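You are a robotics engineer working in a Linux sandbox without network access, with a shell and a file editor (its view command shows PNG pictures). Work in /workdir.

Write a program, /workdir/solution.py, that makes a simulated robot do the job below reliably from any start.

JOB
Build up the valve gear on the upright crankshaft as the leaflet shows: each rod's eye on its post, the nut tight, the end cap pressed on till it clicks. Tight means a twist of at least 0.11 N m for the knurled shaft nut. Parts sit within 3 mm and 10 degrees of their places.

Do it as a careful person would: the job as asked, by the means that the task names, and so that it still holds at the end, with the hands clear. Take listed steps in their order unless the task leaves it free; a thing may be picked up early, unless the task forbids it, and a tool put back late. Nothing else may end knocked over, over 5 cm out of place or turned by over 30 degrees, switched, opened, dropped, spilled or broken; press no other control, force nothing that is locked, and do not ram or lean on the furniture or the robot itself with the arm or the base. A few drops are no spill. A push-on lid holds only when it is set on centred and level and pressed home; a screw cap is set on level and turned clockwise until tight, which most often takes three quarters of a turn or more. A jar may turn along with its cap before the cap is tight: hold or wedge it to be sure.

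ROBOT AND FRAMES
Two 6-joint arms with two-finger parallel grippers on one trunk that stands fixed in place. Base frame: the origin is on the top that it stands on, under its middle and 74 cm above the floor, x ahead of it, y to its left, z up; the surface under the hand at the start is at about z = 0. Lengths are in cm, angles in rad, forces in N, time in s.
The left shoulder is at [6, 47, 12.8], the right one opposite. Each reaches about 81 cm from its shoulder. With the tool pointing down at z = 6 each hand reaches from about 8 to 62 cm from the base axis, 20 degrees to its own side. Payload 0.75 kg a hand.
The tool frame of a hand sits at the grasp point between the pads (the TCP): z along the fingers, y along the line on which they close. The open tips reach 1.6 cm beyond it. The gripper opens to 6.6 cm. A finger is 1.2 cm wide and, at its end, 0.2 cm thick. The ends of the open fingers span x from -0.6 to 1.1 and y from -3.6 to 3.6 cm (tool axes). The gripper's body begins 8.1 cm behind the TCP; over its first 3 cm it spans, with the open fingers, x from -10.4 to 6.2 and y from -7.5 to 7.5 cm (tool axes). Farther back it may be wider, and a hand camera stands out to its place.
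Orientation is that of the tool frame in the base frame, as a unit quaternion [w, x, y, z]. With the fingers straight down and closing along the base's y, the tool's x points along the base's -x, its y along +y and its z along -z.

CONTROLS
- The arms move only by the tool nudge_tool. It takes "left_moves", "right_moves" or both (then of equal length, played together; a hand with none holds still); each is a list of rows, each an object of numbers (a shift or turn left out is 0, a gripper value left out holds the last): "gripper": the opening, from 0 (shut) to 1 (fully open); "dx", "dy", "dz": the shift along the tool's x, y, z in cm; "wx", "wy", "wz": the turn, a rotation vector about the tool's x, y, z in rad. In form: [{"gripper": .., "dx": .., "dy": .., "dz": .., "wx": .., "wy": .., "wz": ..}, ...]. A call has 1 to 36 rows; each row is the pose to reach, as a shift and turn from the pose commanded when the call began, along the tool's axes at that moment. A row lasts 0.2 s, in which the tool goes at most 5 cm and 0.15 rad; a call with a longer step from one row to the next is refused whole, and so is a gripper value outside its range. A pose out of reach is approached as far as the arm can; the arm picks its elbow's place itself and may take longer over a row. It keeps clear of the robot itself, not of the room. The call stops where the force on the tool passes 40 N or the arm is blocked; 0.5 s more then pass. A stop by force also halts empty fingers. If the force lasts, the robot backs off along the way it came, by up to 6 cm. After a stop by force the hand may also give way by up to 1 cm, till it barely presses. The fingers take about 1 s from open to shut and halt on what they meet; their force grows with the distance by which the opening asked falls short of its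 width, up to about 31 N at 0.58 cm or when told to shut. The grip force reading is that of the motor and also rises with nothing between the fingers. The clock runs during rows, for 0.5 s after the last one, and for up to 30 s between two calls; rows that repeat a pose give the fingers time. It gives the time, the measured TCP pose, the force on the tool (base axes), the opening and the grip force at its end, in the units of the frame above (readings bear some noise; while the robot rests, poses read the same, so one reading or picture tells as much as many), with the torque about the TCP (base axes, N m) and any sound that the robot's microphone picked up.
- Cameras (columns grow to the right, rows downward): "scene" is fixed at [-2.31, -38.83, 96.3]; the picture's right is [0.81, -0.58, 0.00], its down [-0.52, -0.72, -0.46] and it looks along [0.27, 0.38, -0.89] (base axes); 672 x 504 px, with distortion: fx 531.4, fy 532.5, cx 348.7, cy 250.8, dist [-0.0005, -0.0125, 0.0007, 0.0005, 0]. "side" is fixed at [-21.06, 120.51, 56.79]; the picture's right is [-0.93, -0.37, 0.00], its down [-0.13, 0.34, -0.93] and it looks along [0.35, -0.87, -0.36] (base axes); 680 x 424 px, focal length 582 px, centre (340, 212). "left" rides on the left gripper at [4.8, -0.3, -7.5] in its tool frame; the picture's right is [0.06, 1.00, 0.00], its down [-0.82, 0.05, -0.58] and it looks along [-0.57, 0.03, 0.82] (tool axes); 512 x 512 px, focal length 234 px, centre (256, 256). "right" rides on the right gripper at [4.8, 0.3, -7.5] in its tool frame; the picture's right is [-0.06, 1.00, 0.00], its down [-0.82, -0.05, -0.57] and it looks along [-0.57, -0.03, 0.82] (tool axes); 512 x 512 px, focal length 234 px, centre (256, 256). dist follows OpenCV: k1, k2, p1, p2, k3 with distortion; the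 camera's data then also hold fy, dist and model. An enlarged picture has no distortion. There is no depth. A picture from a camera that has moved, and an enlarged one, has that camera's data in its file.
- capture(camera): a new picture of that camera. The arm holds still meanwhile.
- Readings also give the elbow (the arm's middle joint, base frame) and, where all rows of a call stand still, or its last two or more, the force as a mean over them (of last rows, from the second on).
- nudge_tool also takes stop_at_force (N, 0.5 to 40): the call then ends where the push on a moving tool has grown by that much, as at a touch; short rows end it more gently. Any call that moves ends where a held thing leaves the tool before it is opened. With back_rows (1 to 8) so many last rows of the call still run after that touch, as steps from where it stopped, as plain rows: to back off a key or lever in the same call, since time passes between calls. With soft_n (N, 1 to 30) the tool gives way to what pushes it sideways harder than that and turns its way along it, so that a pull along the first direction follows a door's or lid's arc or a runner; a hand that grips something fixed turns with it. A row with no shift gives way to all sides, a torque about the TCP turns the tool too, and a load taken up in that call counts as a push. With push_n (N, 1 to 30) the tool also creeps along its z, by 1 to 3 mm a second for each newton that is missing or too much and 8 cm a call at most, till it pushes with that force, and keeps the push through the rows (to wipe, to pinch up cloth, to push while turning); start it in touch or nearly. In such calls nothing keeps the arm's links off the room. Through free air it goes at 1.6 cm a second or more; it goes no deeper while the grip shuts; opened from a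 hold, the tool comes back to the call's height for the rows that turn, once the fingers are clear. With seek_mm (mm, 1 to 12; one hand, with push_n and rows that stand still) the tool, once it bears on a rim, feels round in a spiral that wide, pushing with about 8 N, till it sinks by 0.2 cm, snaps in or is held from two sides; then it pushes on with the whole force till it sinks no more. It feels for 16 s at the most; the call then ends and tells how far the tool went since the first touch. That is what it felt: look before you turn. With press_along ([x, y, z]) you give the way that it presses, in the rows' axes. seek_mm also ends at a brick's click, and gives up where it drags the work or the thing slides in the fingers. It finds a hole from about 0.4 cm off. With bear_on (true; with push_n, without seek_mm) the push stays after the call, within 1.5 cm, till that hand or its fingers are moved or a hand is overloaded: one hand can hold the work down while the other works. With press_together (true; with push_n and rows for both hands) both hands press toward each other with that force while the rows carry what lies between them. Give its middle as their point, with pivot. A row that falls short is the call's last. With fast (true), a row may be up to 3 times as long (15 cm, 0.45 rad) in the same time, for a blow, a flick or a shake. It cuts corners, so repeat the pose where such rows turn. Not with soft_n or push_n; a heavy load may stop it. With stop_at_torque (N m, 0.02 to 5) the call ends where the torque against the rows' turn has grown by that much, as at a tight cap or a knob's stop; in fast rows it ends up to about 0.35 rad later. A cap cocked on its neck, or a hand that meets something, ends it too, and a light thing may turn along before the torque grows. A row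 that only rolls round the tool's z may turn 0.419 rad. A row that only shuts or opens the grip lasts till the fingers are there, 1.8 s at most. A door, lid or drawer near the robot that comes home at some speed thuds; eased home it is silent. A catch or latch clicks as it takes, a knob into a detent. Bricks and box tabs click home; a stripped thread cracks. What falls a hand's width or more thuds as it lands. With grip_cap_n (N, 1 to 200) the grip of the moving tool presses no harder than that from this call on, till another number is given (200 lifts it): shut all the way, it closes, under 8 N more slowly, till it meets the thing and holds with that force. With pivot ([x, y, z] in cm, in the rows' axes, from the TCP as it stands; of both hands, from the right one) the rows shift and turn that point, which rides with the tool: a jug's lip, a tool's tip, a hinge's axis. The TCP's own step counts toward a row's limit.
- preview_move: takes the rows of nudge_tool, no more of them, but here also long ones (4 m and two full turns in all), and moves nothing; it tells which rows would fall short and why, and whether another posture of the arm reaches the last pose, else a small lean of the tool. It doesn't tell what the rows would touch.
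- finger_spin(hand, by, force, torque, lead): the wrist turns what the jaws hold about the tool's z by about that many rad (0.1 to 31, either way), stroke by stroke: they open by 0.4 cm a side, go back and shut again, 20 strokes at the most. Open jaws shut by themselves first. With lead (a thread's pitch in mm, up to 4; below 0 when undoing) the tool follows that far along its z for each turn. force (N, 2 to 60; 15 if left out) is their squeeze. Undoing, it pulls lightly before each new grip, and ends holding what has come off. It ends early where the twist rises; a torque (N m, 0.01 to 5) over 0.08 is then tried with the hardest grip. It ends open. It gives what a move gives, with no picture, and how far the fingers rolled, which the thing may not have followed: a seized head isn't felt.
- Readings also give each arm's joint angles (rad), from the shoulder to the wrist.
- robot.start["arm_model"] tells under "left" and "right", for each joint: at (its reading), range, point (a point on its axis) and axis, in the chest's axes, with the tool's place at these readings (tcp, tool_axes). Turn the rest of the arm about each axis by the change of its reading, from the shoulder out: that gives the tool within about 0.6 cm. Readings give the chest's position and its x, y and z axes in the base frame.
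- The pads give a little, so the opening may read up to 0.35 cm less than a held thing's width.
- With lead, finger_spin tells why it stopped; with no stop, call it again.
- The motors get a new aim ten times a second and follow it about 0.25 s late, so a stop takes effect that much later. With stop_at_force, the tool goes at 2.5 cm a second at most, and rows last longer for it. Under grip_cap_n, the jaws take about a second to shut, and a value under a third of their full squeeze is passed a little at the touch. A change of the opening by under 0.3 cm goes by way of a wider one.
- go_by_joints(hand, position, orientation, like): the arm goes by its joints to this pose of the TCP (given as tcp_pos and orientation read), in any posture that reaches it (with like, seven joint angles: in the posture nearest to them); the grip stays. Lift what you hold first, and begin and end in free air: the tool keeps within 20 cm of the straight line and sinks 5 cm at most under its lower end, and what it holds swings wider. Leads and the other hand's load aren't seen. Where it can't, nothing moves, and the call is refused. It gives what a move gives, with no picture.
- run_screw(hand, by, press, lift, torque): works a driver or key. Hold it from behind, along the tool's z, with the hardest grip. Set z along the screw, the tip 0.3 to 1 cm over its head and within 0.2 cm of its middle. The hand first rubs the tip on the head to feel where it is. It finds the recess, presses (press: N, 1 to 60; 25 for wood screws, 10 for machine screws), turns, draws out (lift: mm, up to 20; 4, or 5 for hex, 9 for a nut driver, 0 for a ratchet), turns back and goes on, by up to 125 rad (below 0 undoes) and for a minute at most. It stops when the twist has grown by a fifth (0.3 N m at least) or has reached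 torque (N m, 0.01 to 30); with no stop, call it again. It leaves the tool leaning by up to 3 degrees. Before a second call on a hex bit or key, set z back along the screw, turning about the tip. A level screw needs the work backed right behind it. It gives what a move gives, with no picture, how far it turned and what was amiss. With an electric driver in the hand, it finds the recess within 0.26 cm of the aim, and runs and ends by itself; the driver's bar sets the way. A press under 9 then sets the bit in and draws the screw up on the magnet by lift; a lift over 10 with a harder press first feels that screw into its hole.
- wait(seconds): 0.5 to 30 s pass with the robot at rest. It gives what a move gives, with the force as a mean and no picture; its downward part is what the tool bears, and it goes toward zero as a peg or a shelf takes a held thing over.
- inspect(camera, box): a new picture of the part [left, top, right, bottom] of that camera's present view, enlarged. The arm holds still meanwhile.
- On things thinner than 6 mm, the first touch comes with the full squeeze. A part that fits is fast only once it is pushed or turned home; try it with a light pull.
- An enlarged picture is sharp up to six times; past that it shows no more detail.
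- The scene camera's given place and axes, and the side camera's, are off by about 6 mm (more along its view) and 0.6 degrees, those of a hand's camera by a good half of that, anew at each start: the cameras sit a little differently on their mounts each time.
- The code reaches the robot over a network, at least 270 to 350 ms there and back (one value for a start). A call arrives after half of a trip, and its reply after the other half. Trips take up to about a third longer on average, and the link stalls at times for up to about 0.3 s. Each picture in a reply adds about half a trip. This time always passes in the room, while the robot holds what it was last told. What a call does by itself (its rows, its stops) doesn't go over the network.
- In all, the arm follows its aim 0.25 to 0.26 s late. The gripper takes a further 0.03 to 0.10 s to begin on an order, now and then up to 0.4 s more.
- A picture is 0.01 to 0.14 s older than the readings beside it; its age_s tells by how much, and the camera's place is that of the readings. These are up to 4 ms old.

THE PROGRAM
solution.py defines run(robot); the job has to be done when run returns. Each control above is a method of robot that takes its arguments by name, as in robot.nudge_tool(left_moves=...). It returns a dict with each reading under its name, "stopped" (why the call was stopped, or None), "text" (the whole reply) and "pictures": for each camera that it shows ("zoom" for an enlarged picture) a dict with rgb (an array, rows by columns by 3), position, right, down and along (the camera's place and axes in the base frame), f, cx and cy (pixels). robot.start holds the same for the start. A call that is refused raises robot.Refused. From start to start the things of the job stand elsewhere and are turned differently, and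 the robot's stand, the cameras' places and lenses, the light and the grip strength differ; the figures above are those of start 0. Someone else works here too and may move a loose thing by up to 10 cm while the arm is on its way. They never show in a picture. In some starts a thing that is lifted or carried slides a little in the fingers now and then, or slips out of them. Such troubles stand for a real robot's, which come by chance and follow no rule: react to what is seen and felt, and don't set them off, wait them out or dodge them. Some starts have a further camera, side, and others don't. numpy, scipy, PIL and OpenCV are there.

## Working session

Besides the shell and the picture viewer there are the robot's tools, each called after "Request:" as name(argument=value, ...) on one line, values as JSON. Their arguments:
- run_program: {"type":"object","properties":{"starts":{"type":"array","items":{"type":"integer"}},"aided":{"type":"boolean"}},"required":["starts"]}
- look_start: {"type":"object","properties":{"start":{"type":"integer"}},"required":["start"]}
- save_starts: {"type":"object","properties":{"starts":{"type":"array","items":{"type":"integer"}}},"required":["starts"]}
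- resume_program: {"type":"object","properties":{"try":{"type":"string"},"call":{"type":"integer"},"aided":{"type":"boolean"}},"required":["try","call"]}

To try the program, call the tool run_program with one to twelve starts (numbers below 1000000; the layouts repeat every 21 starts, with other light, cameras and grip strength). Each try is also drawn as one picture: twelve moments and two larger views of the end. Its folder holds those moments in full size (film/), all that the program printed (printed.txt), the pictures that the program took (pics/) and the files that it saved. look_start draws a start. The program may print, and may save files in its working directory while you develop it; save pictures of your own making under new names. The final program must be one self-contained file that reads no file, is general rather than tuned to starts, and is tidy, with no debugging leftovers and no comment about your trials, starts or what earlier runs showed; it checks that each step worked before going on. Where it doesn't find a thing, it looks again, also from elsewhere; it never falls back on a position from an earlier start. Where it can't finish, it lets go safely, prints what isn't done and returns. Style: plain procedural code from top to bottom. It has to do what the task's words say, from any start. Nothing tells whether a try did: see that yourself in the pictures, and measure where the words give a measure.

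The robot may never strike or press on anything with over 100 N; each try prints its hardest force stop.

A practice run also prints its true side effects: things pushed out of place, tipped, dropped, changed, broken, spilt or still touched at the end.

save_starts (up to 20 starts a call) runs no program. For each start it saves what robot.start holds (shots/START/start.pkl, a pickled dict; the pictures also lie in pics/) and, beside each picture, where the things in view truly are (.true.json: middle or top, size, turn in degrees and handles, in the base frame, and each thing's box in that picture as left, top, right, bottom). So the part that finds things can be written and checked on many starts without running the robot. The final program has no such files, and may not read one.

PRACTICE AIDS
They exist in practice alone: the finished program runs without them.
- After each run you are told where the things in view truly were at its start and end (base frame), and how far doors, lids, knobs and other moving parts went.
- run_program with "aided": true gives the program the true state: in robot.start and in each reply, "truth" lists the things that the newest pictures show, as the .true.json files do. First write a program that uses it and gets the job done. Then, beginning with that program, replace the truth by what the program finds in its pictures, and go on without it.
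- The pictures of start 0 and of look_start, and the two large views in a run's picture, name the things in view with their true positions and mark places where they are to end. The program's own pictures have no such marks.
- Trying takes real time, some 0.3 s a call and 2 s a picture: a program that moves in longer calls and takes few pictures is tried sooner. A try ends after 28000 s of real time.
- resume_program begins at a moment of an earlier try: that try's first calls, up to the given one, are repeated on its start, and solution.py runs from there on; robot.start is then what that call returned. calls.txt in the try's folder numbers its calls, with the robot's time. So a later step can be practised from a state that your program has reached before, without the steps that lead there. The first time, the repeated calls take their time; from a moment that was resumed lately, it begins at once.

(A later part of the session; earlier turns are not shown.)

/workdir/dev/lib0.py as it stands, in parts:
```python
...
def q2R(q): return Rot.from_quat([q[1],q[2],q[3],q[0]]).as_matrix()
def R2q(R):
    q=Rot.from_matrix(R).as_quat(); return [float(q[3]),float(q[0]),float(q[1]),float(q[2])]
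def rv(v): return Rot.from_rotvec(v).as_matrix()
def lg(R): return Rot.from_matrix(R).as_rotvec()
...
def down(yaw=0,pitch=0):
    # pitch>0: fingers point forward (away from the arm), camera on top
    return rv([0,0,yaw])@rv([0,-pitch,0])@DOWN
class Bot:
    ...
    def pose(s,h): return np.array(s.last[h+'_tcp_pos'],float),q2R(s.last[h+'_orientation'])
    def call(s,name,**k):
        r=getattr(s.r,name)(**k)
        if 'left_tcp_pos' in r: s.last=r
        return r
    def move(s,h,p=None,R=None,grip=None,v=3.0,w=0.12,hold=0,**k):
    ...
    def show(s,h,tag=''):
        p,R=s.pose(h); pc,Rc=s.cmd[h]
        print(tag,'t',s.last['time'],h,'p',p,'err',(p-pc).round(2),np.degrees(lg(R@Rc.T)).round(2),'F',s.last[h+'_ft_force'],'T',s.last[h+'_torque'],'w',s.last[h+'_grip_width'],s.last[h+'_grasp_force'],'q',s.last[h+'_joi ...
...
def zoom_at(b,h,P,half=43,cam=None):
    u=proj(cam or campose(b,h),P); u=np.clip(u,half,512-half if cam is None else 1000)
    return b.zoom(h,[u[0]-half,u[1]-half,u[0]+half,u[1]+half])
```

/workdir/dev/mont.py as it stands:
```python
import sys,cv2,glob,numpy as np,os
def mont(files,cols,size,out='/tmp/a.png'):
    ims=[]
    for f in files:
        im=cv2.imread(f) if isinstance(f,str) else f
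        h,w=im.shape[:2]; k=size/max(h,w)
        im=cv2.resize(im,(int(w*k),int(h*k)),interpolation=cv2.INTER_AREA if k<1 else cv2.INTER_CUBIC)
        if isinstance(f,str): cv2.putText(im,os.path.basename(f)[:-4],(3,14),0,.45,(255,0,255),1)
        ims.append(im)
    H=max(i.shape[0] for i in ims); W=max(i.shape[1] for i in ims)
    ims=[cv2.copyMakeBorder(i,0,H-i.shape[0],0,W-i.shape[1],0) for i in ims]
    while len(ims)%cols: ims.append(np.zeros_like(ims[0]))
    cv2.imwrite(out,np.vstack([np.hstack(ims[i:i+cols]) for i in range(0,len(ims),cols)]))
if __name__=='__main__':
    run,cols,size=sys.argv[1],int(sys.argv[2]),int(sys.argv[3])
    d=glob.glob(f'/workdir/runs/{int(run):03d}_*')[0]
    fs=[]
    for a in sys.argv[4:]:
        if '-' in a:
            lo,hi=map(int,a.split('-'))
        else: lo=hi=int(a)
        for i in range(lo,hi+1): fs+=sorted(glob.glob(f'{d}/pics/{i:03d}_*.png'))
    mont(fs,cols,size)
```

View /tmp/b.png

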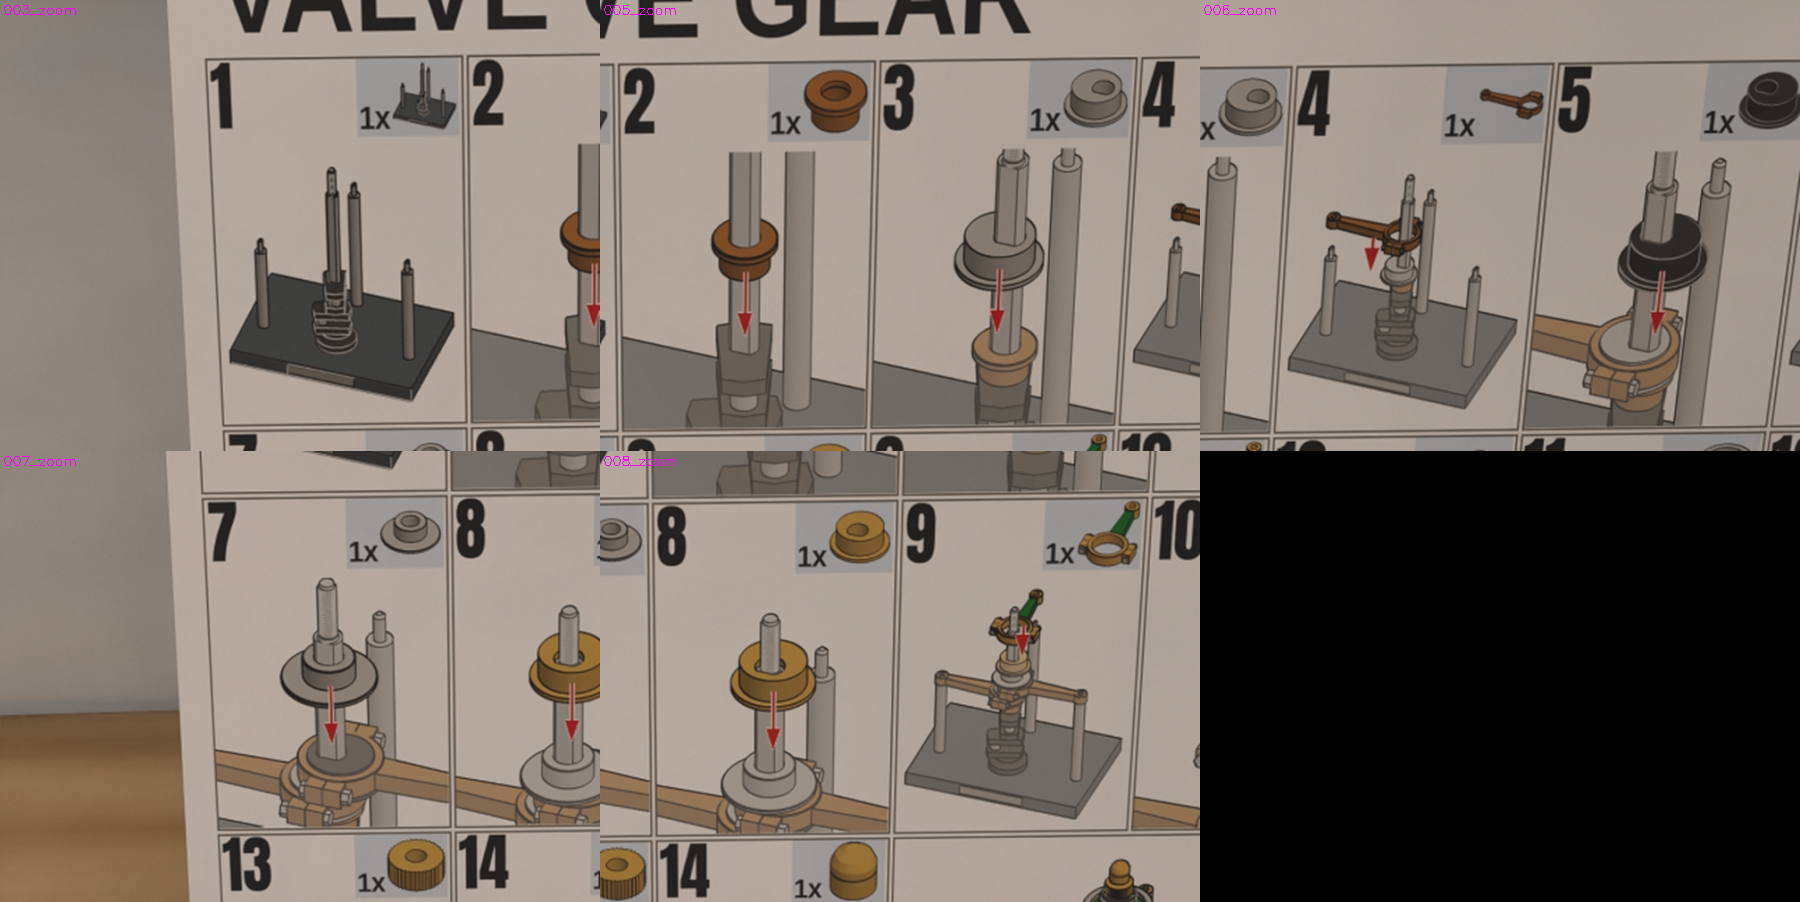

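View /tmp/a.png

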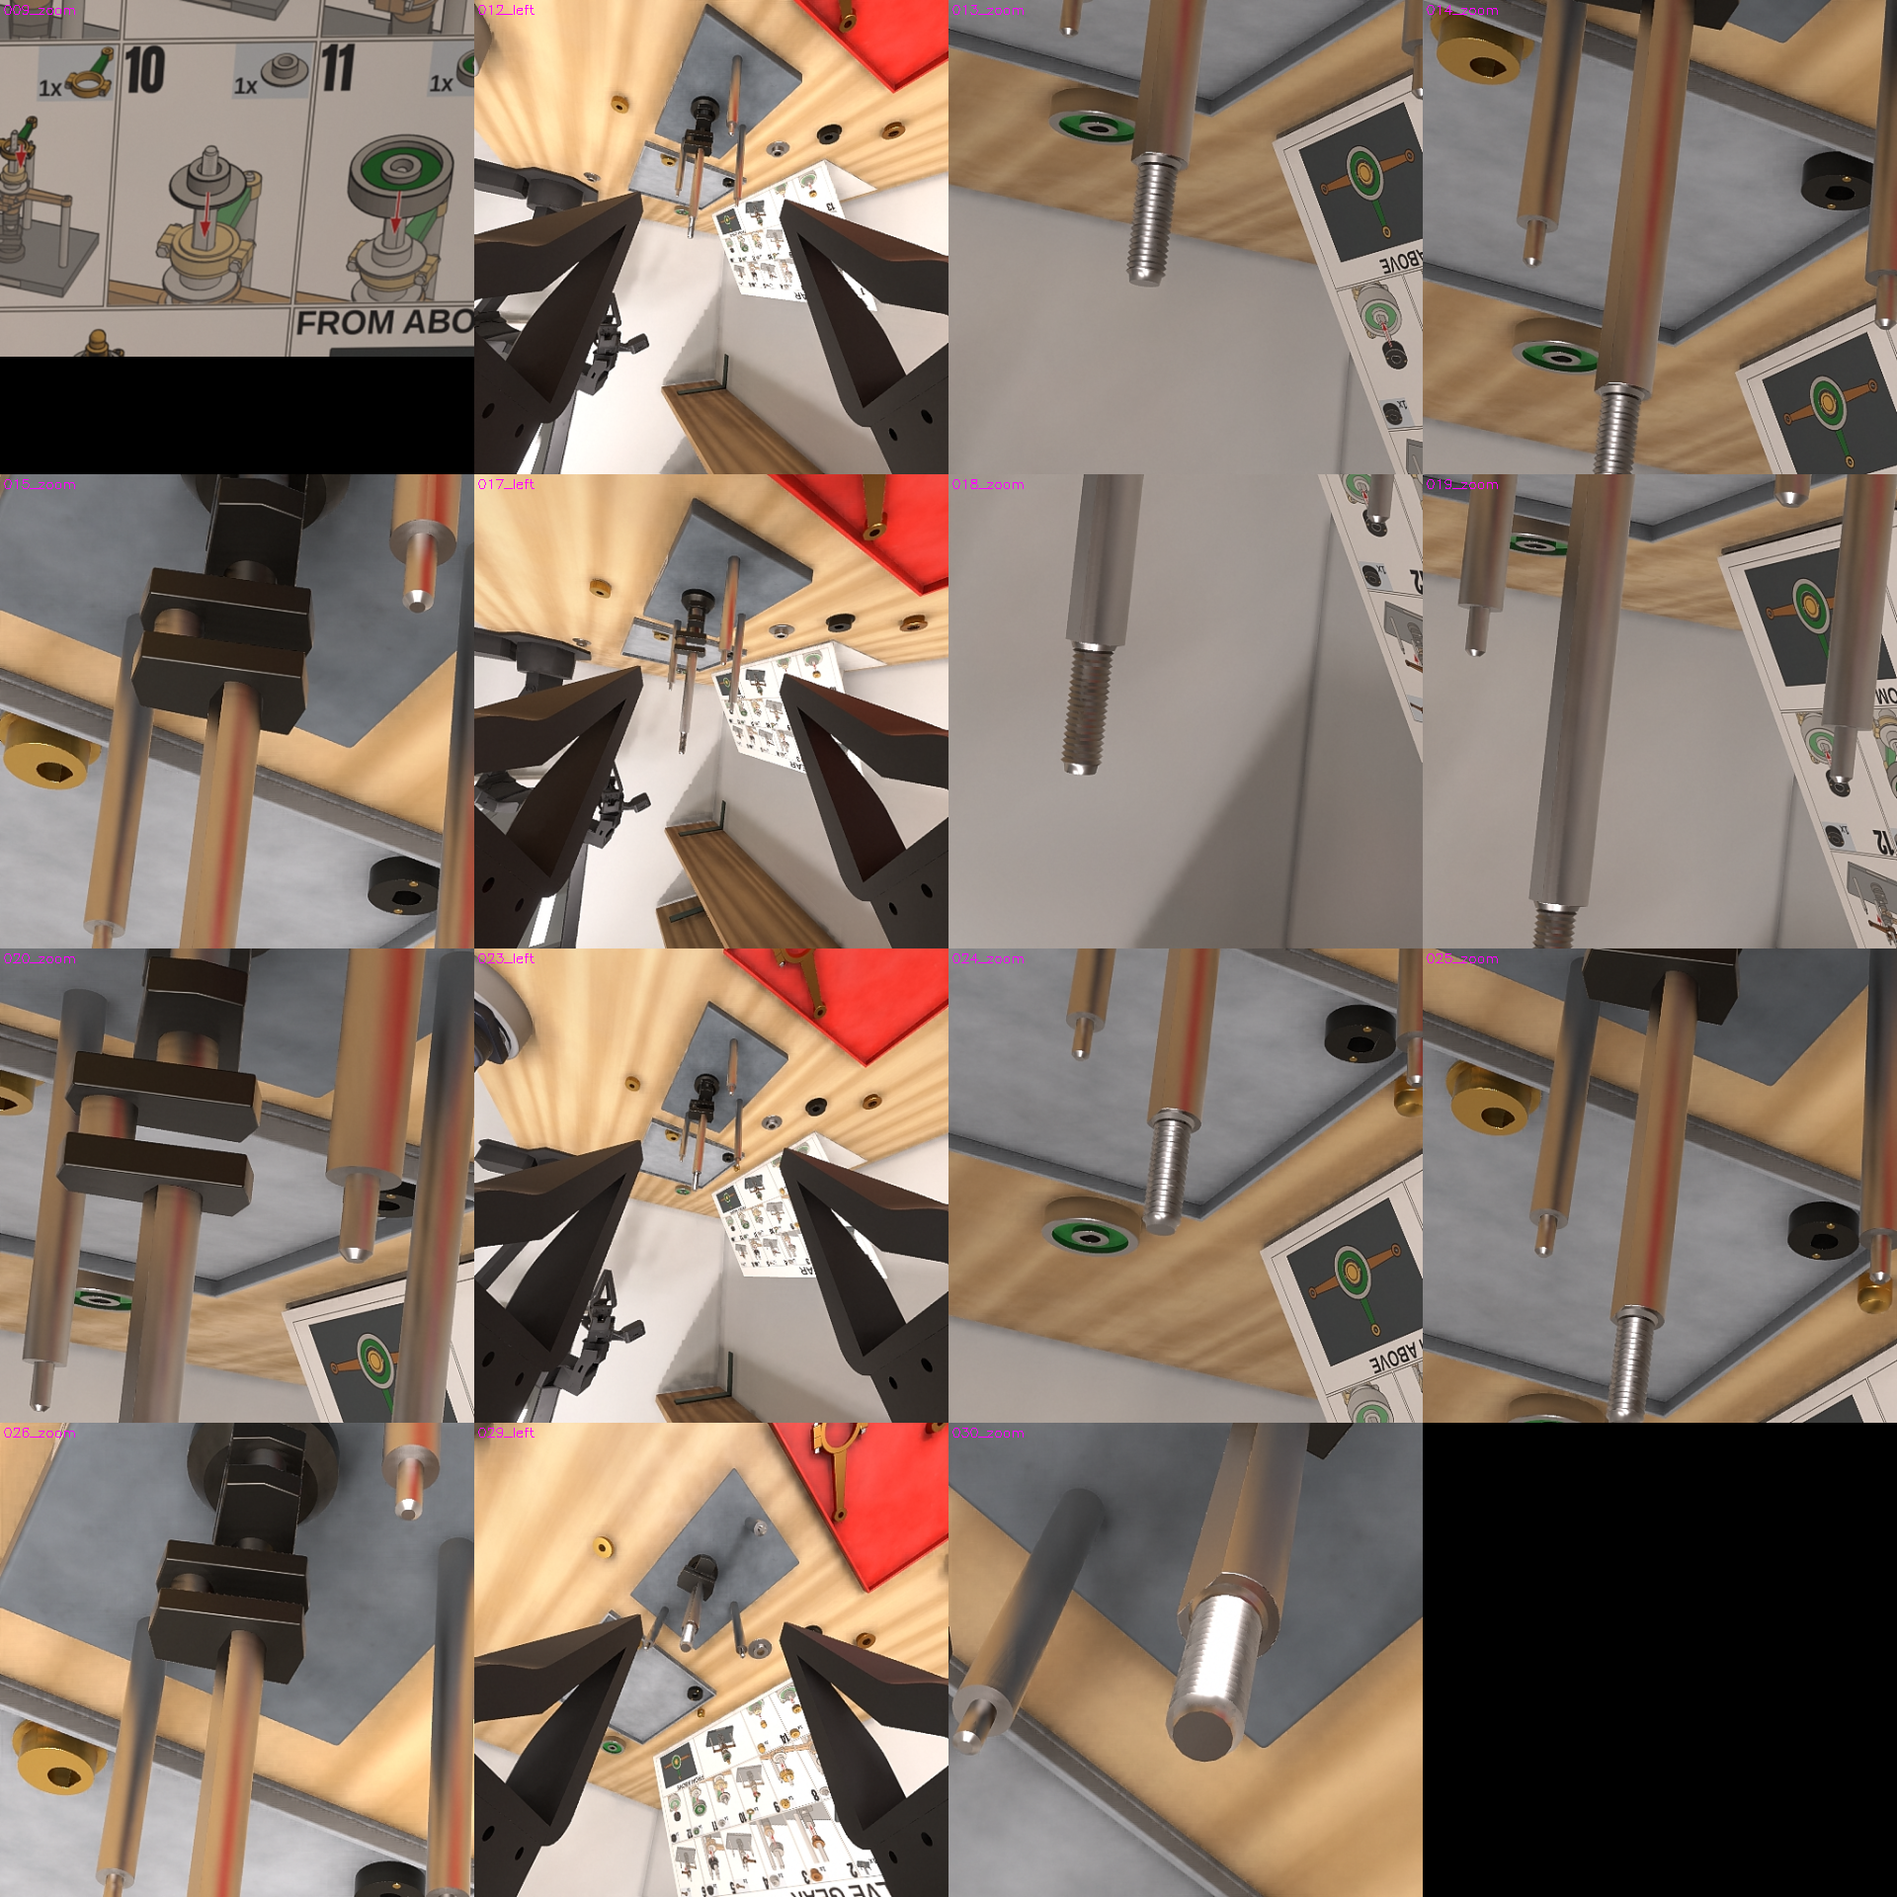

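```bash
cd /workdir; cat > solution.py <<'E'
import sys; sys.path.insert(0,'/workdir/dev')
from lib0 import *
def run(robot):
    b=Bot(robot); t0=time.time()
    T=robot.start['truth']
    b.move('left',[30,30,27]); b.move('right',[30,-30,27])
    for t in T[:13]:
        c=np.array(t['centre']); h='left' if c[1]>0 else 'right'
        if t['name']=='bronze strap rod' and c[1]<25: continue
        if t['name']=='flanged steel collar' and c[1]>0: continue
        yaw=np.arctan2(c[1]-(47 if h=='left' else -47),c[0]-6)
        if t['name']=='brass pump sheave': yaw=0
        R=down(yaw); fw=np.array([np.cos(yaw),np.sin(yaw),0])
        p=c+fw*4.0; p[2]=6.5 if 'rod' not in t['name'] else 9
        b.move(h,[*b.cmd[h][0][:2],27]); b.move(h,[p[0],p[1],27],R); b.move(h,p)
        b.show(h,t['name'])
        zoom_at(b,h,c,60 if 'rod' not in t['name'] and 'fly' not in t['name'] else 85)
        p=c-fw*1.0; p[2]=3.5
        b.move(h,p); b.show(h)
        zoom_at(b,h,c,60 if 'rod' not in t['name'] and 'fly' not in t['name'] else 110)
        b.move(h,[p[0],p[1],27]); b.move(h,[30,30 if h=='left' else -30,27])
    print('wall',time.time()-t0)
E
```

```text
(no output)
```

Request:
run_program(starts=[1], aided=true)

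```text
start 1: the program ran to its end; ended at 141 s after 90 calls; force stops 0; side effects: none; picture: runs/005_start1/film.png
truly, at the start (base frame, cm): bronze bearing bush middle [53.9, 15.4, 0.6], turned 16.0 degrees; bright eccentric sheave middle [15.1, 24.7, 0.6], turned -87.0 degrees; bronze strap rod middle [31.7, 21.6, 0.9], turned -25.0 degrees; black eccentric sheave middle [47.8, 9.7, 0.6], turned -19.0 degrees; bronze strap rod middle [35.0, 33.7, 0.9], turned -90.0 degrees; flanged steel collar middle [14.6, -33.2, 0.6], turned -149.0 degrees; brass pump sheave middle [28.7, -11.7, 1.0], turned 71.0 degrees; green pump rod middle [42.0, 34.4, 0.9], turned -90.0 degrees; flanged steel collar middle [44.4, 2.3, 0.6], turned -114.0 degrees; solid flywheel middle [42.2, -39.5, 0.7], turned -123.0 degrees; black drive coupling middle [43.6, -12.4, 0.9], turned -72.0 degrees; knurled shaft nut middle [18.6, -2.5, 0.6], turned -101.0 degrees; domed end cap middle [48.5, -15.8, 0.8], turned -169.0 degrees; crankshaft stand middle [30.5, 4.5, 9.8], turned -90.0 degrees; shallow grey tray middle [35.0, -21.5, 0.7], turned -90.0 degrees; shallow red tray middle [35.0, 30.5, 0.7], turned -90.0 degrees
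truly, at the end (base frame, cm): bronze bearing bush middle [53.9, 15.4, 0.6], turned 16.0 degrees; bright eccentric sheave middle [15.1, 24.7, 0.6], turned -87.0 degrees; bronze strap rod middle [31.7, 21.6, 0.9], turned -25.0 degrees; black eccentric sheave middle [47.8, 9.7, 0.6], turned -19.0 degrees; bronze strap rod middle [35.0, 33.7, 0.9], turned -90.0 degrees; flanged steel collar middle [14.6, -33.2, 0.6], turned -149.0 degrees; brass pump sheave middle [28.7, -11.7, 1.0], turned 71.0 degrees; green pump rod middle [42.0, 34.4, 0.9], turned -90.0 degrees; flanged steel collar middle [44.4, 2.3, 0.6], turned -114.0 degrees; solid flywheel middle [42.2, -39.5, 0.7], turned -123.0 degrees; black drive coupling middle [43.6, -12.4, 0.9], turned -72.0 degrees; knurled shaft nut middle [18.6, -2.5, 0.6], turned -101.0 degrees; domed end cap middle [48.5, -15.8, 0.8], turned -169.0 degrees; shallow grey tray middle [35.0, -21.5, 0.7], turned -90.0 degrees; shallow red tray middle [35.0, 30.5, 0.7], turned -90.0 degrees; crankshaft stand middle [30.5, 4.5, 9.8], turned -90.0 degrees
0.0 q [0.885, -0.431, 0.0, 2.248, 0.016, 1.407, 0.178]
STOP stopped in row 3 (right hand): the arm was blocked (upper arm on something outside); the commanded pose is now the measured one
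brass pump sheave t 70.2 right p [ 32.83 -11.51   6.94] err [0.13 0.19 0.44] [0.11 0.   0.11] F [0.9, 0.6, 3.4] T [-0.15, 0.12, 0.0] w 6.59 0.1 q [0.923, 0.384, 0.0, 1.58, 0.002, 1.176, 0.92]
 t 71.9 right p [ 27.8  -11.65   2.73] err [ 0.1   0.05 -0.77] [-1.15  0.69  0.34] F [5.2, 7.5, -2.2] T [-0.14, 0.11, 0.03] w 6.59 0.0 q [1.018, 0.375, 0.0, 1.752, 0.0, 1.037, 1.012]
green pump rod t 82.0 left p [31.86 36.77  8.98] err [-13.92   3.69  -0.02] [-0.4  -0.28 11.61] F [0.8, -0.7, 2.9] T [0.1, 0.14, -0.03] w 6.59 0.0 q [0.374, -0.15, 0.0, 2.222, 0.003, 1.063, 0.237]
 t 83.9 left p [27.15 37.55  3.15] err [-13.91   2.82  -0.35] [-0.04  0.47 11.49] F [6.9, -3.1, -1.4] T [0.13, 0.15, -0.06] w 6.59 0.0 q [0.417, -0.157, 0.0, 2.47, 0.005, 0.838, 0.278]
solid flywheel t 94.2 right p [ 46.34 -38.43   6.97] err [0.22 0.26 0.47] [ 0.22  0.14 -0.23] F [0.2, 0.7, 2.5] T [-0.02, 0.18, -0.02] w 6.59 0.1 q [0.208, 0.288, 0.0, 1.728, 0.003, 1.127, 0.003]
 t 95.8 right p [ 41.24 -39.51   3.2 ] err [ 0.02  0.19 -0.3 ] [-0.03  1.38 -0.23] F [8.8, 2.0, -2.6] T [-0.05, 0.15, -0.02] w 6.59 0.1 q [0.208, 0.216, 0.0, 1.984, 0.003, 0.965, 0.005]
black drive coupling t 106.4 right p [ 43.27 -13.76   6.83] err [-3.27 -4.07  0.33] [ 0.    0.   -6.51] F [1.4, 0.8, 3.0] T [-0.1, 0.13, -0.02] w 6.59 0.0 q [0.728, 0.564, 0.0, 1.283, 0.0, 1.295, 0.098]
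 t 108.1 right p [ 39.07 -16.79   2.36] err [-3.79 -3.71 -1.14] [-1.14  1.03 -6.15] F [7.1, 6.3, -1.6] T [-0.12, 0.13, 0.0] w 6.59 0.1 q [0.74, 0.475, 0.0, 1.597, 0.0, 1.096, 0.103]
knurled shaft nut t 119.8 right p [17.83  0.14  6.67] err [-1.86 -1.21  0.17] [ 0.12 -0.34 -6.37] F [1.5, 1.4, 3.5] T [-0.19, 0.0, 0.02] w 6.59 0.0 q [1.326, 0.518, 0.0, 1.367, -0.005, 1.255, 0.145]
 t 121.5 right p [16.01 -4.55  2.58] err [-2.32 -1.09 -0.92] [-1.24 -0.07 -6.21] F [1.7, 9.0, -2.3] T [-0.14, 0.0, 0.03] w 6.59 0.0 q [1.34, 0.436, 0.0, 1.656, -0.005, 1.072, 0.155]
domed end cap t 133.7 right p [ 47.05 -18.56   6.78] err [-4.67 -5.13  0.28] [ 0.22  0.07 -5.32] F [1.9, 0.5, 3.1] T [-0.13, 0.15, 0.0] w 6.59 0.0 q [0.604, 0.564, 0.0, 1.285, 0.003, 1.292, 0.061]
 t 135.4 right p [ 42.6  -21.19   2.49] err [-5.09 -4.8  -1.01] [-0.61  1.13 -4.96] F [9.7, 5.5, -3.0] T [-0.15, 0.12, 0.04] w 6.59 0.1 q [0.613, 0.471, 0.0, 1.599, 0.003, 1.096, 0.066]
wall 161.06640005111694
```

```bash
cd /workdir; head -16 runs/005_start1/printed.txt | cut -c1-230; python3 dev/mont.py 5 6 330 1-100
```

```text
bronze bearing bush t 10.0 left p [47.21 19.23  7.18] err [-10.03   6.03   0.68] [-0.25 -0.04 11.74] F [1.7, -0.6, 2.5] T [0.14, 0.1, -0.01] w 6.59 0.0 q [0.592, 0.55, 0.0, 1.295, 0.002, 1.295, 0.213]
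 t 11.7 left p [42.67 21.24  2.88] err [-10.4    5.29  -0.62] [ 0.66  1.   11.62] F [8.2, -6.2, -2.4] T [0.13, 0.12, -0.04] w 6.59 0.1 q [0.611, 0.466, 0.0, 1.595, 0.003, 1.103, 0.229]
bright eccentric sheave t 22.8 left p [ 6.08 18.48  7.04] err [-10.53  -2.52   0.54] [-0.32 -0.48 11.49] F [0.7, -0.7, 3.2] T [0.15, 0.08, 0.03] w 6.59 0.1 q [1.574, -0.093, 0.0, 2.232, -0.01, 0.997, 0.595]
 t 24.5 left p [ 3.44 22.67  3.41] err [-11.28  -2.96  -0.09] [ 0.47 -0.73 11.85] F [-0.8, -6.9, -2.1] T [0.18, 0.02, 0.07] w 6.59 0.0 q [1.684, -0.122, 0.0, 2.419, -0.012, 0.857, 0.714]
black eccentric sheave t 35.8 left p [41.98 11.92  6.94] err [-8.8   4.88  0.44] [-0.15 -0.07 11.36] F [1.1, -1.2, 2.8] T [0.17, 0.12, -0.02] w 6.59 0.0 q [0.773, 0.571, 0.0, 1.265, 0.002, 1.3, 0.241]
 t 37.5 left p [37.84 14.58  2.95] err [-9.21  4.21 -0.55] [ 0.72  0.59 11.62] F [8.0, -7.4, -1.0] T [0.06, 0.04, -0.01] w 6.59 0.1 q [0.794, 0.48, 0.0, 1.567, 0.002, 1.112, 0.267]
bronze strap rod t 47.4 left p [25.11 34.23  9.39] err [-13.53   2.2    0.39] [-0.6  -0.57 11.67] F [0.3, -0.5, 2.7] T [0.15, 0.13, -0.04] w 6.59 0.1 q [0.586, -0.326, 0.0, 2.374, 0.003, 1.08, 0.356]
 t 49.3 left p [20.22 35.15  3.6 ] err [-13.87   1.03   0.1 ] [-0.36 -0.04 11.78] F [3.6, -3.3, -1.4] T [0.12, 0.14, -0.01] w 6.59 0.0 q [0.691, -0.339, 0.0, 2.618, 0.005, 0.859, 0.463]
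STOP stopped in row 9 (right hand): the arm was blocked (upper arm on something outside); the commanded pose is now the measured one
STOP stopped in row 4 (right hand): the arm was blocked (upper arm on something outside); the commanded pose is now the measured one
flanged steel collar t 58.8 right p [ 19.72 -29.92  20.43] err [0. 0. 0.] [0. 0. 0.] F [-1.3, -2.4, -4.9] T [0.14, -0.04, -0.04] w 6.59 0.0 q [0.887, -0.433, 0.0, 2.075, 0.009, 1.543, 0.148]
STOP stopped in row 4 (right hand): the arm was blocked (upper arm on something outside); the commanded pose is now the measured one
 t 60.8 right p [ 18.61 -31.03  15.36] err [0. 0. 0.] [0. 0. 0.] F [1.2, 0.3, -2.8] T [0.09, -0.02, -0.01] w 6.59 0.0 q [0.885, -0.431, 0.0, 2.248, 0.016, 1.407, 0.178]
STOP stopped in row 3 (right hand): the arm was blocked (upper arm on something outside); the commanded pose is now the measured one
brass pump sheave t 70.2 right p [ 32.83 -11.51   6.94] err [0.13 0.19 0.44] [0.11 0.   0.11] F [0.9, 0.6, 3.4] T [-0.15, 0.12, 0.0] w 6.59 0.1 q [0.923, 0.384, 0.0, 1.58, 0.002, 1.176, 0.92]
 t 71.9 right p [ 27.8  -11.65   2.73] err [ 0.1   0.05 -0.77] [-1.15  0.69  0.34] F [5.2, 7.5, -2.2] T [-0.14, 0.11, 0.03] w 6.59 0.0 q [1.018, 0.375, 0.0, 1.752, 0.0, 1.037, 1.012]
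```

View /tmp/a.png

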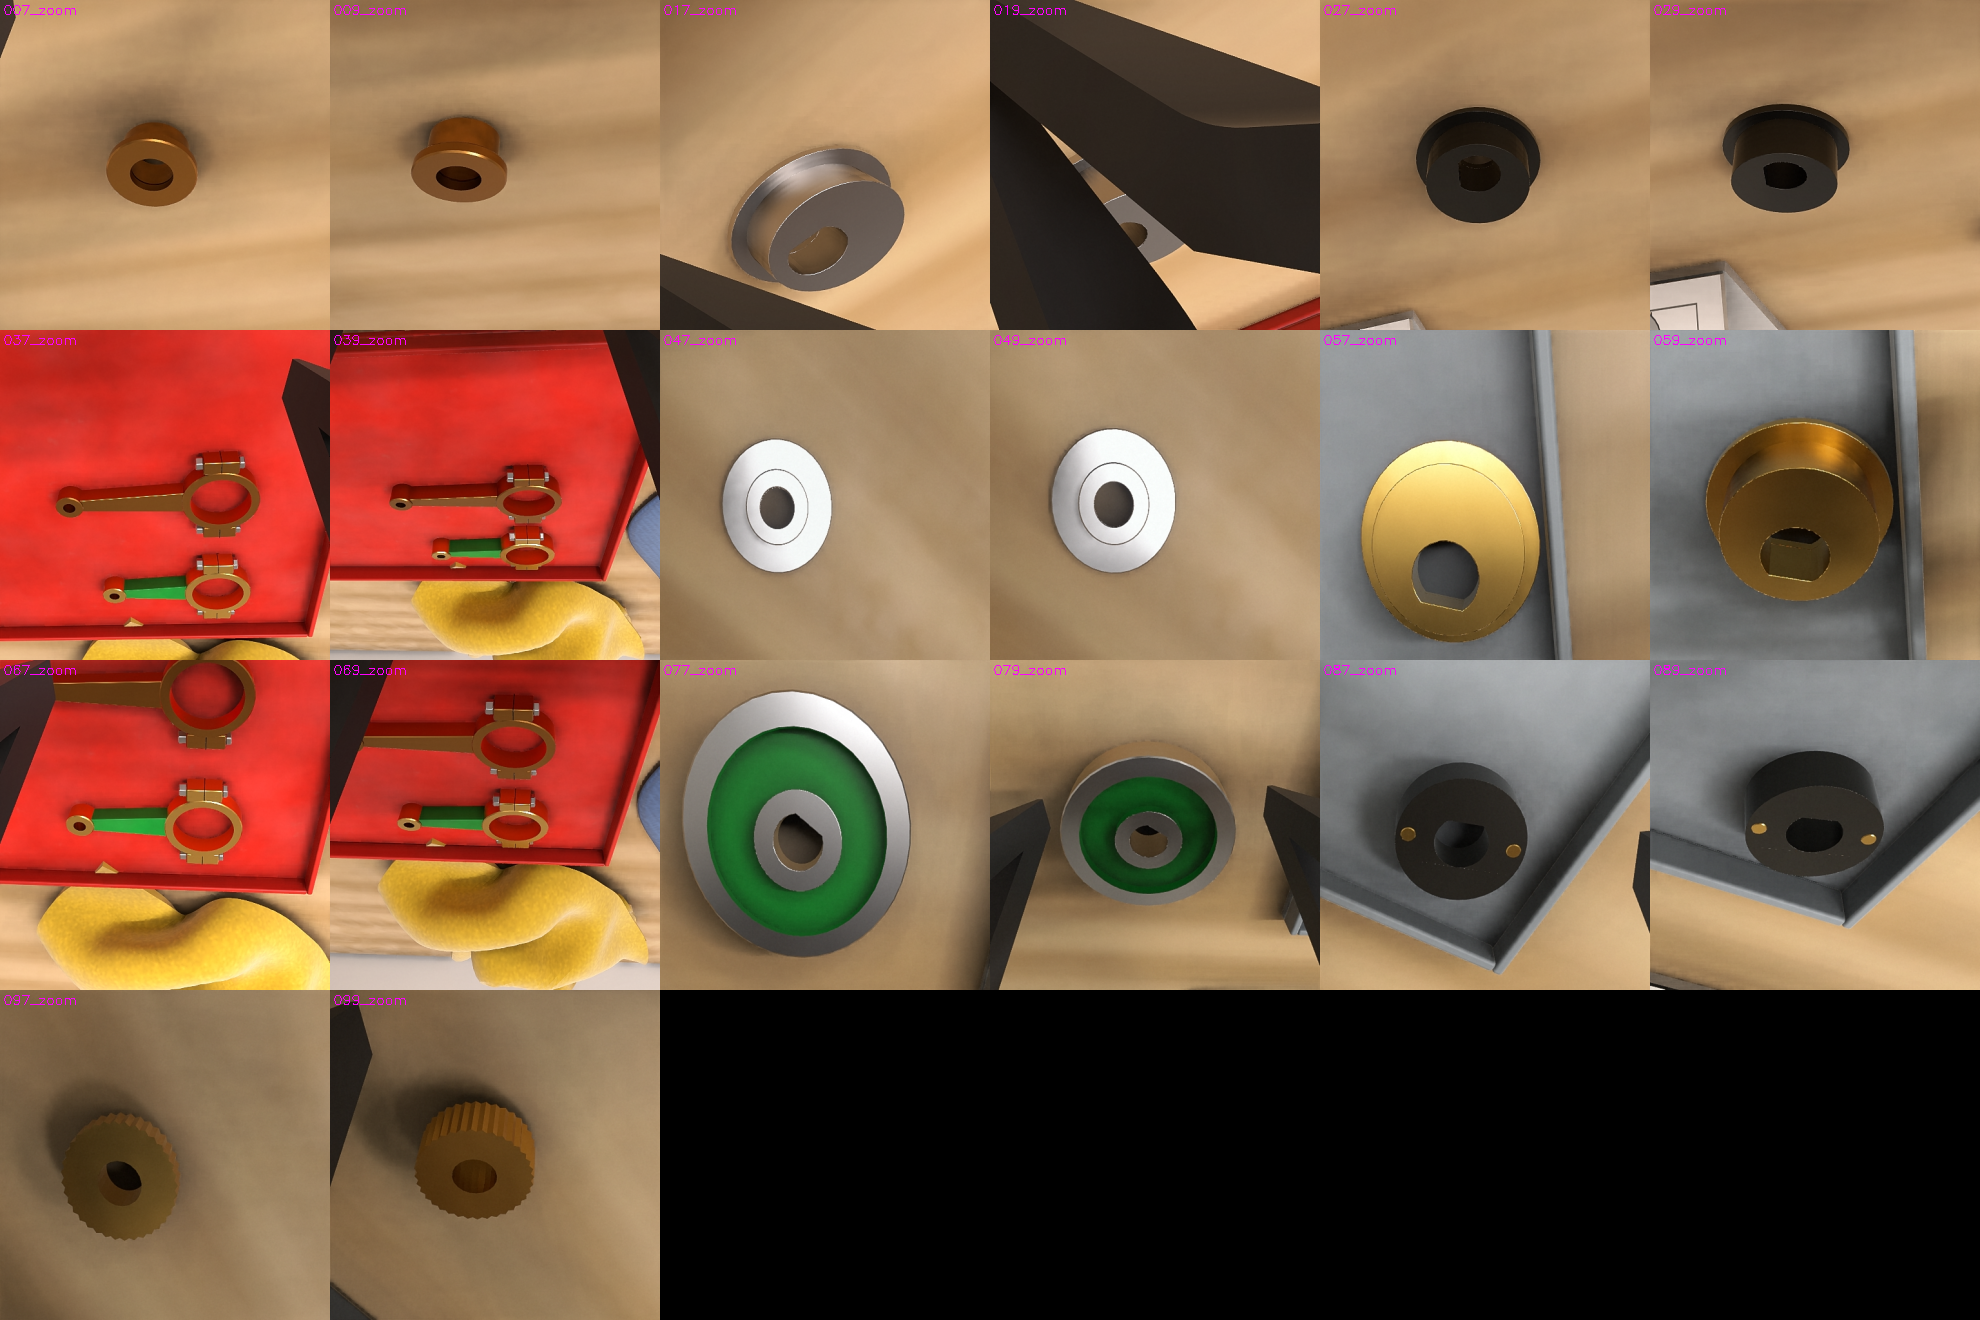

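```bash
cd /workdir; cat >> dev/lib0.py <<'E'

UP=np.hypot(30,6); BEND=np.arctan2(6,30); FORE=30.0; HAND=19.97
def side(h): return 1 if h=='left' else -1
def shoulder(h): return np.array([6,47.*side(h),12.8])
def Rz(a): return rv([0,0,a])
def Ry(a): return rv([0,a,0])
def fk(h,q):
    s=side(h); R=Rz(-s*q[0])@Ry(q[1]); e=shoulder(h)+R@[6,0,30]
    R=R@Ry(q[2]); w=e+R@[0,0,FORE]
    R=R@Rz(-s*q[3])@Ry(q[4])@Rz(-s*q[5])
    return w+R[:,2]*HAND,R,e,w
def ik(h,p,R):
    s=side(h); w=np.asarray(p)-R[:,2]*HAND-shoulder(h)
    yaw=np.arctan2(w[1],w[0]); r=np.hypot(w[0],w[1]); d=np.hypot(r,w[2])
    c=(d*d-UP**2-FORE**2)/(2*UP*FORE)
    if abs(c)>1: return None
    k=np.arccos(c); a=np.arctan2(r,w[2])-np.arctan2(FORE*np.sin(k),UP+FORE*c)
    q1=a-BEND; q2=k+BEND
    M=(Rz(yaw)@Ry(q1+q2)).T@R
    q3=np.arctan2(M[1,2],M[0,2]); q4=np.arccos(np.clip(M[2,2],-1,1)); q5=np.arctan2(M[2,1],-M[2,0])
    return np.array([-s*yaw,q1,q2,-s*q3,q4,-s*q5])
def q6(r,h): return np.delete(np.array(r[h+'_joint angles']),2)
E
python3 - <<'E'
import sys; sys.path.insert(0,'/workdir/dev')
from lib0 import *
np.set_printoptions(precision=4,suppress=True)
for s in (0,1,5):
    d=pickle.load(open(f'/workdir/shots/{s}/start.pkl','rb'))
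    for h in('left','right'):
        m=d['arm_model'][h]; q=np.delete(m['at'],2); p,R,e,w=fk(h,q)
        print(p-np.array(m['tcp'])-[0,0,12.8],np.degrees(lg(R@np.array(m['tool_axes']))), ik(h,np.array(d[h+'_tcp_pos']),q2R(d[h+'_orientation']))-q)
print(ik('left',[23.92,19.83,14.57],rv(np.radians([-0.85,-0.67,-0.56]))@down(-1.2,0.9)), '[0.791, -0.469, 2.585, 1.147, 0.358, -1.389]')
E
```

```text
[ 0.0219 -0.0317 -0.0067] [-0.0004  0.0409 -0.0445] [ 0.0005 -0.0016  0.002  -0.0011 -0.0007  0.001 ]
[ 0.017   0.0334 -0.0066] [0.0001 0.0416 0.0461] [ 0.0008 -0.002   0.0027 -0.0012 -0.002   0.0003]
[ 0.0125 -0.0339 -0.028 ] [ 0.001   0.0494 -0.0484] [-0.0001 -0.0033  0.0049 -0.0004 -0.0022  0.    ]
[ 0.016   0.0342 -0.0017] [-0.0031  0.0462  0.0518] [-0.0001 -0.0016  0.002  -0.0003 -0.0015 -0.0013]
[ 0.0259 -0.0289  0.0027] [-0.0043  0.0413 -0.0464] [-0.0011 -0.0028  0.0036  0.0014 -0.0022 -0.0003]
[ 0.0158  0.0375 -0.0237] [0.0008 0.0448 0.047 ] [ 0.0004 -0.0015  0.0008 -0.0006 -0.0004 -0.0008]
[ 0.7895 -0.4704  2.5866  1.1534  0.3588 -1.3977] [0.791, -0.469, 2.585, 1.147, 0.358, -1.389]
```

```bash
cd /workdir; cat > solution.py <<'E'
import sys; sys.path.insert(0,'/workdir/dev')
from lib0 import *
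np.set_printoptions(precision=4,suppress=True,linewidth=200)
def run(robot):
    b=Bot(robot); t0=time.time(); print('begin',t0)
    S=[t for t in robot.start['truth'] if 'stand' in t['name']][0]['centre']; sy=S[1]
    def goj(h,p,R):
        r=b.call('go_by_joints',hand=h,position=[float(x) for x in p],orientation=R2q(R)); b.cmd[h]=(np.array(p,float),R); return r
    def jerr(h,tag):
        p,R=b.pose(h); print(tag,b.last['time'],'perr',p-b.cmd[h][0],'qerr mrad',((ik(h,p,R)-ik(h,*b.cmd[h]))*1000).round(1),'F',b.last[h+'_ft_force'])
    r=goj('left',[29,sy+6,24],down(-1.0)); print(r['text'][:200]); jerr('left','goj')
    r=b.call('wait',seconds=2); jerr('left','wait')
    h='left'
    for ax in (0,1,2):
        for d in (.2,.2,.2,.2,-.2,-.2,-.2,-.2,-.2,-.2,-.2,-.2):
            b.move(h,b.cmd[h][0]+np.eye(3)[ax]*d); jerr(h,f'ax{ax} {d}')
    # dither
    p0,R0=b.cmd[h]; q0=ik(h,p0,R0)
    for amp,n,rep in ((0.03,12,1),(0.03,12,2),(0.02,8,2)):
        rows=[]
        for i in range(n):
            q=q0+amp*(1-i/n)*(-1)**i*np.array([1,.7,-.7,1,1,1])
            p,R,_,_=fk(h,q); rows+=[dict(zip(('dx','dy','dz','wx','wy','wz'),map(float,np.r_[R0.T@(p-p0),lg(R0.T@R)])))]*rep
        rows.append({})
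        b.call('nudge_tool',left_moves=rows); jerr(h,f'dither {amp} {n} {rep}')
        b.move(h,p0+[1,1,1]); b.move(h,p0); jerr(h,'back')
    print('wall',time.time()-t0)
    if sy>9 and S[0]>30:
        goj('right',[24,-12,30],down(1.57,0.96))
        for yaw in (0,-1.57):
            goj('left',[24,18,26],down(yaw)); b.move('left',grip=0.4,hold=4); b.show('left'); b.show('right')
            zoom_at(b,'right',[24,18,36],130)
    print('wall',time.time()-t0)
E
```

```text
(no output)
```

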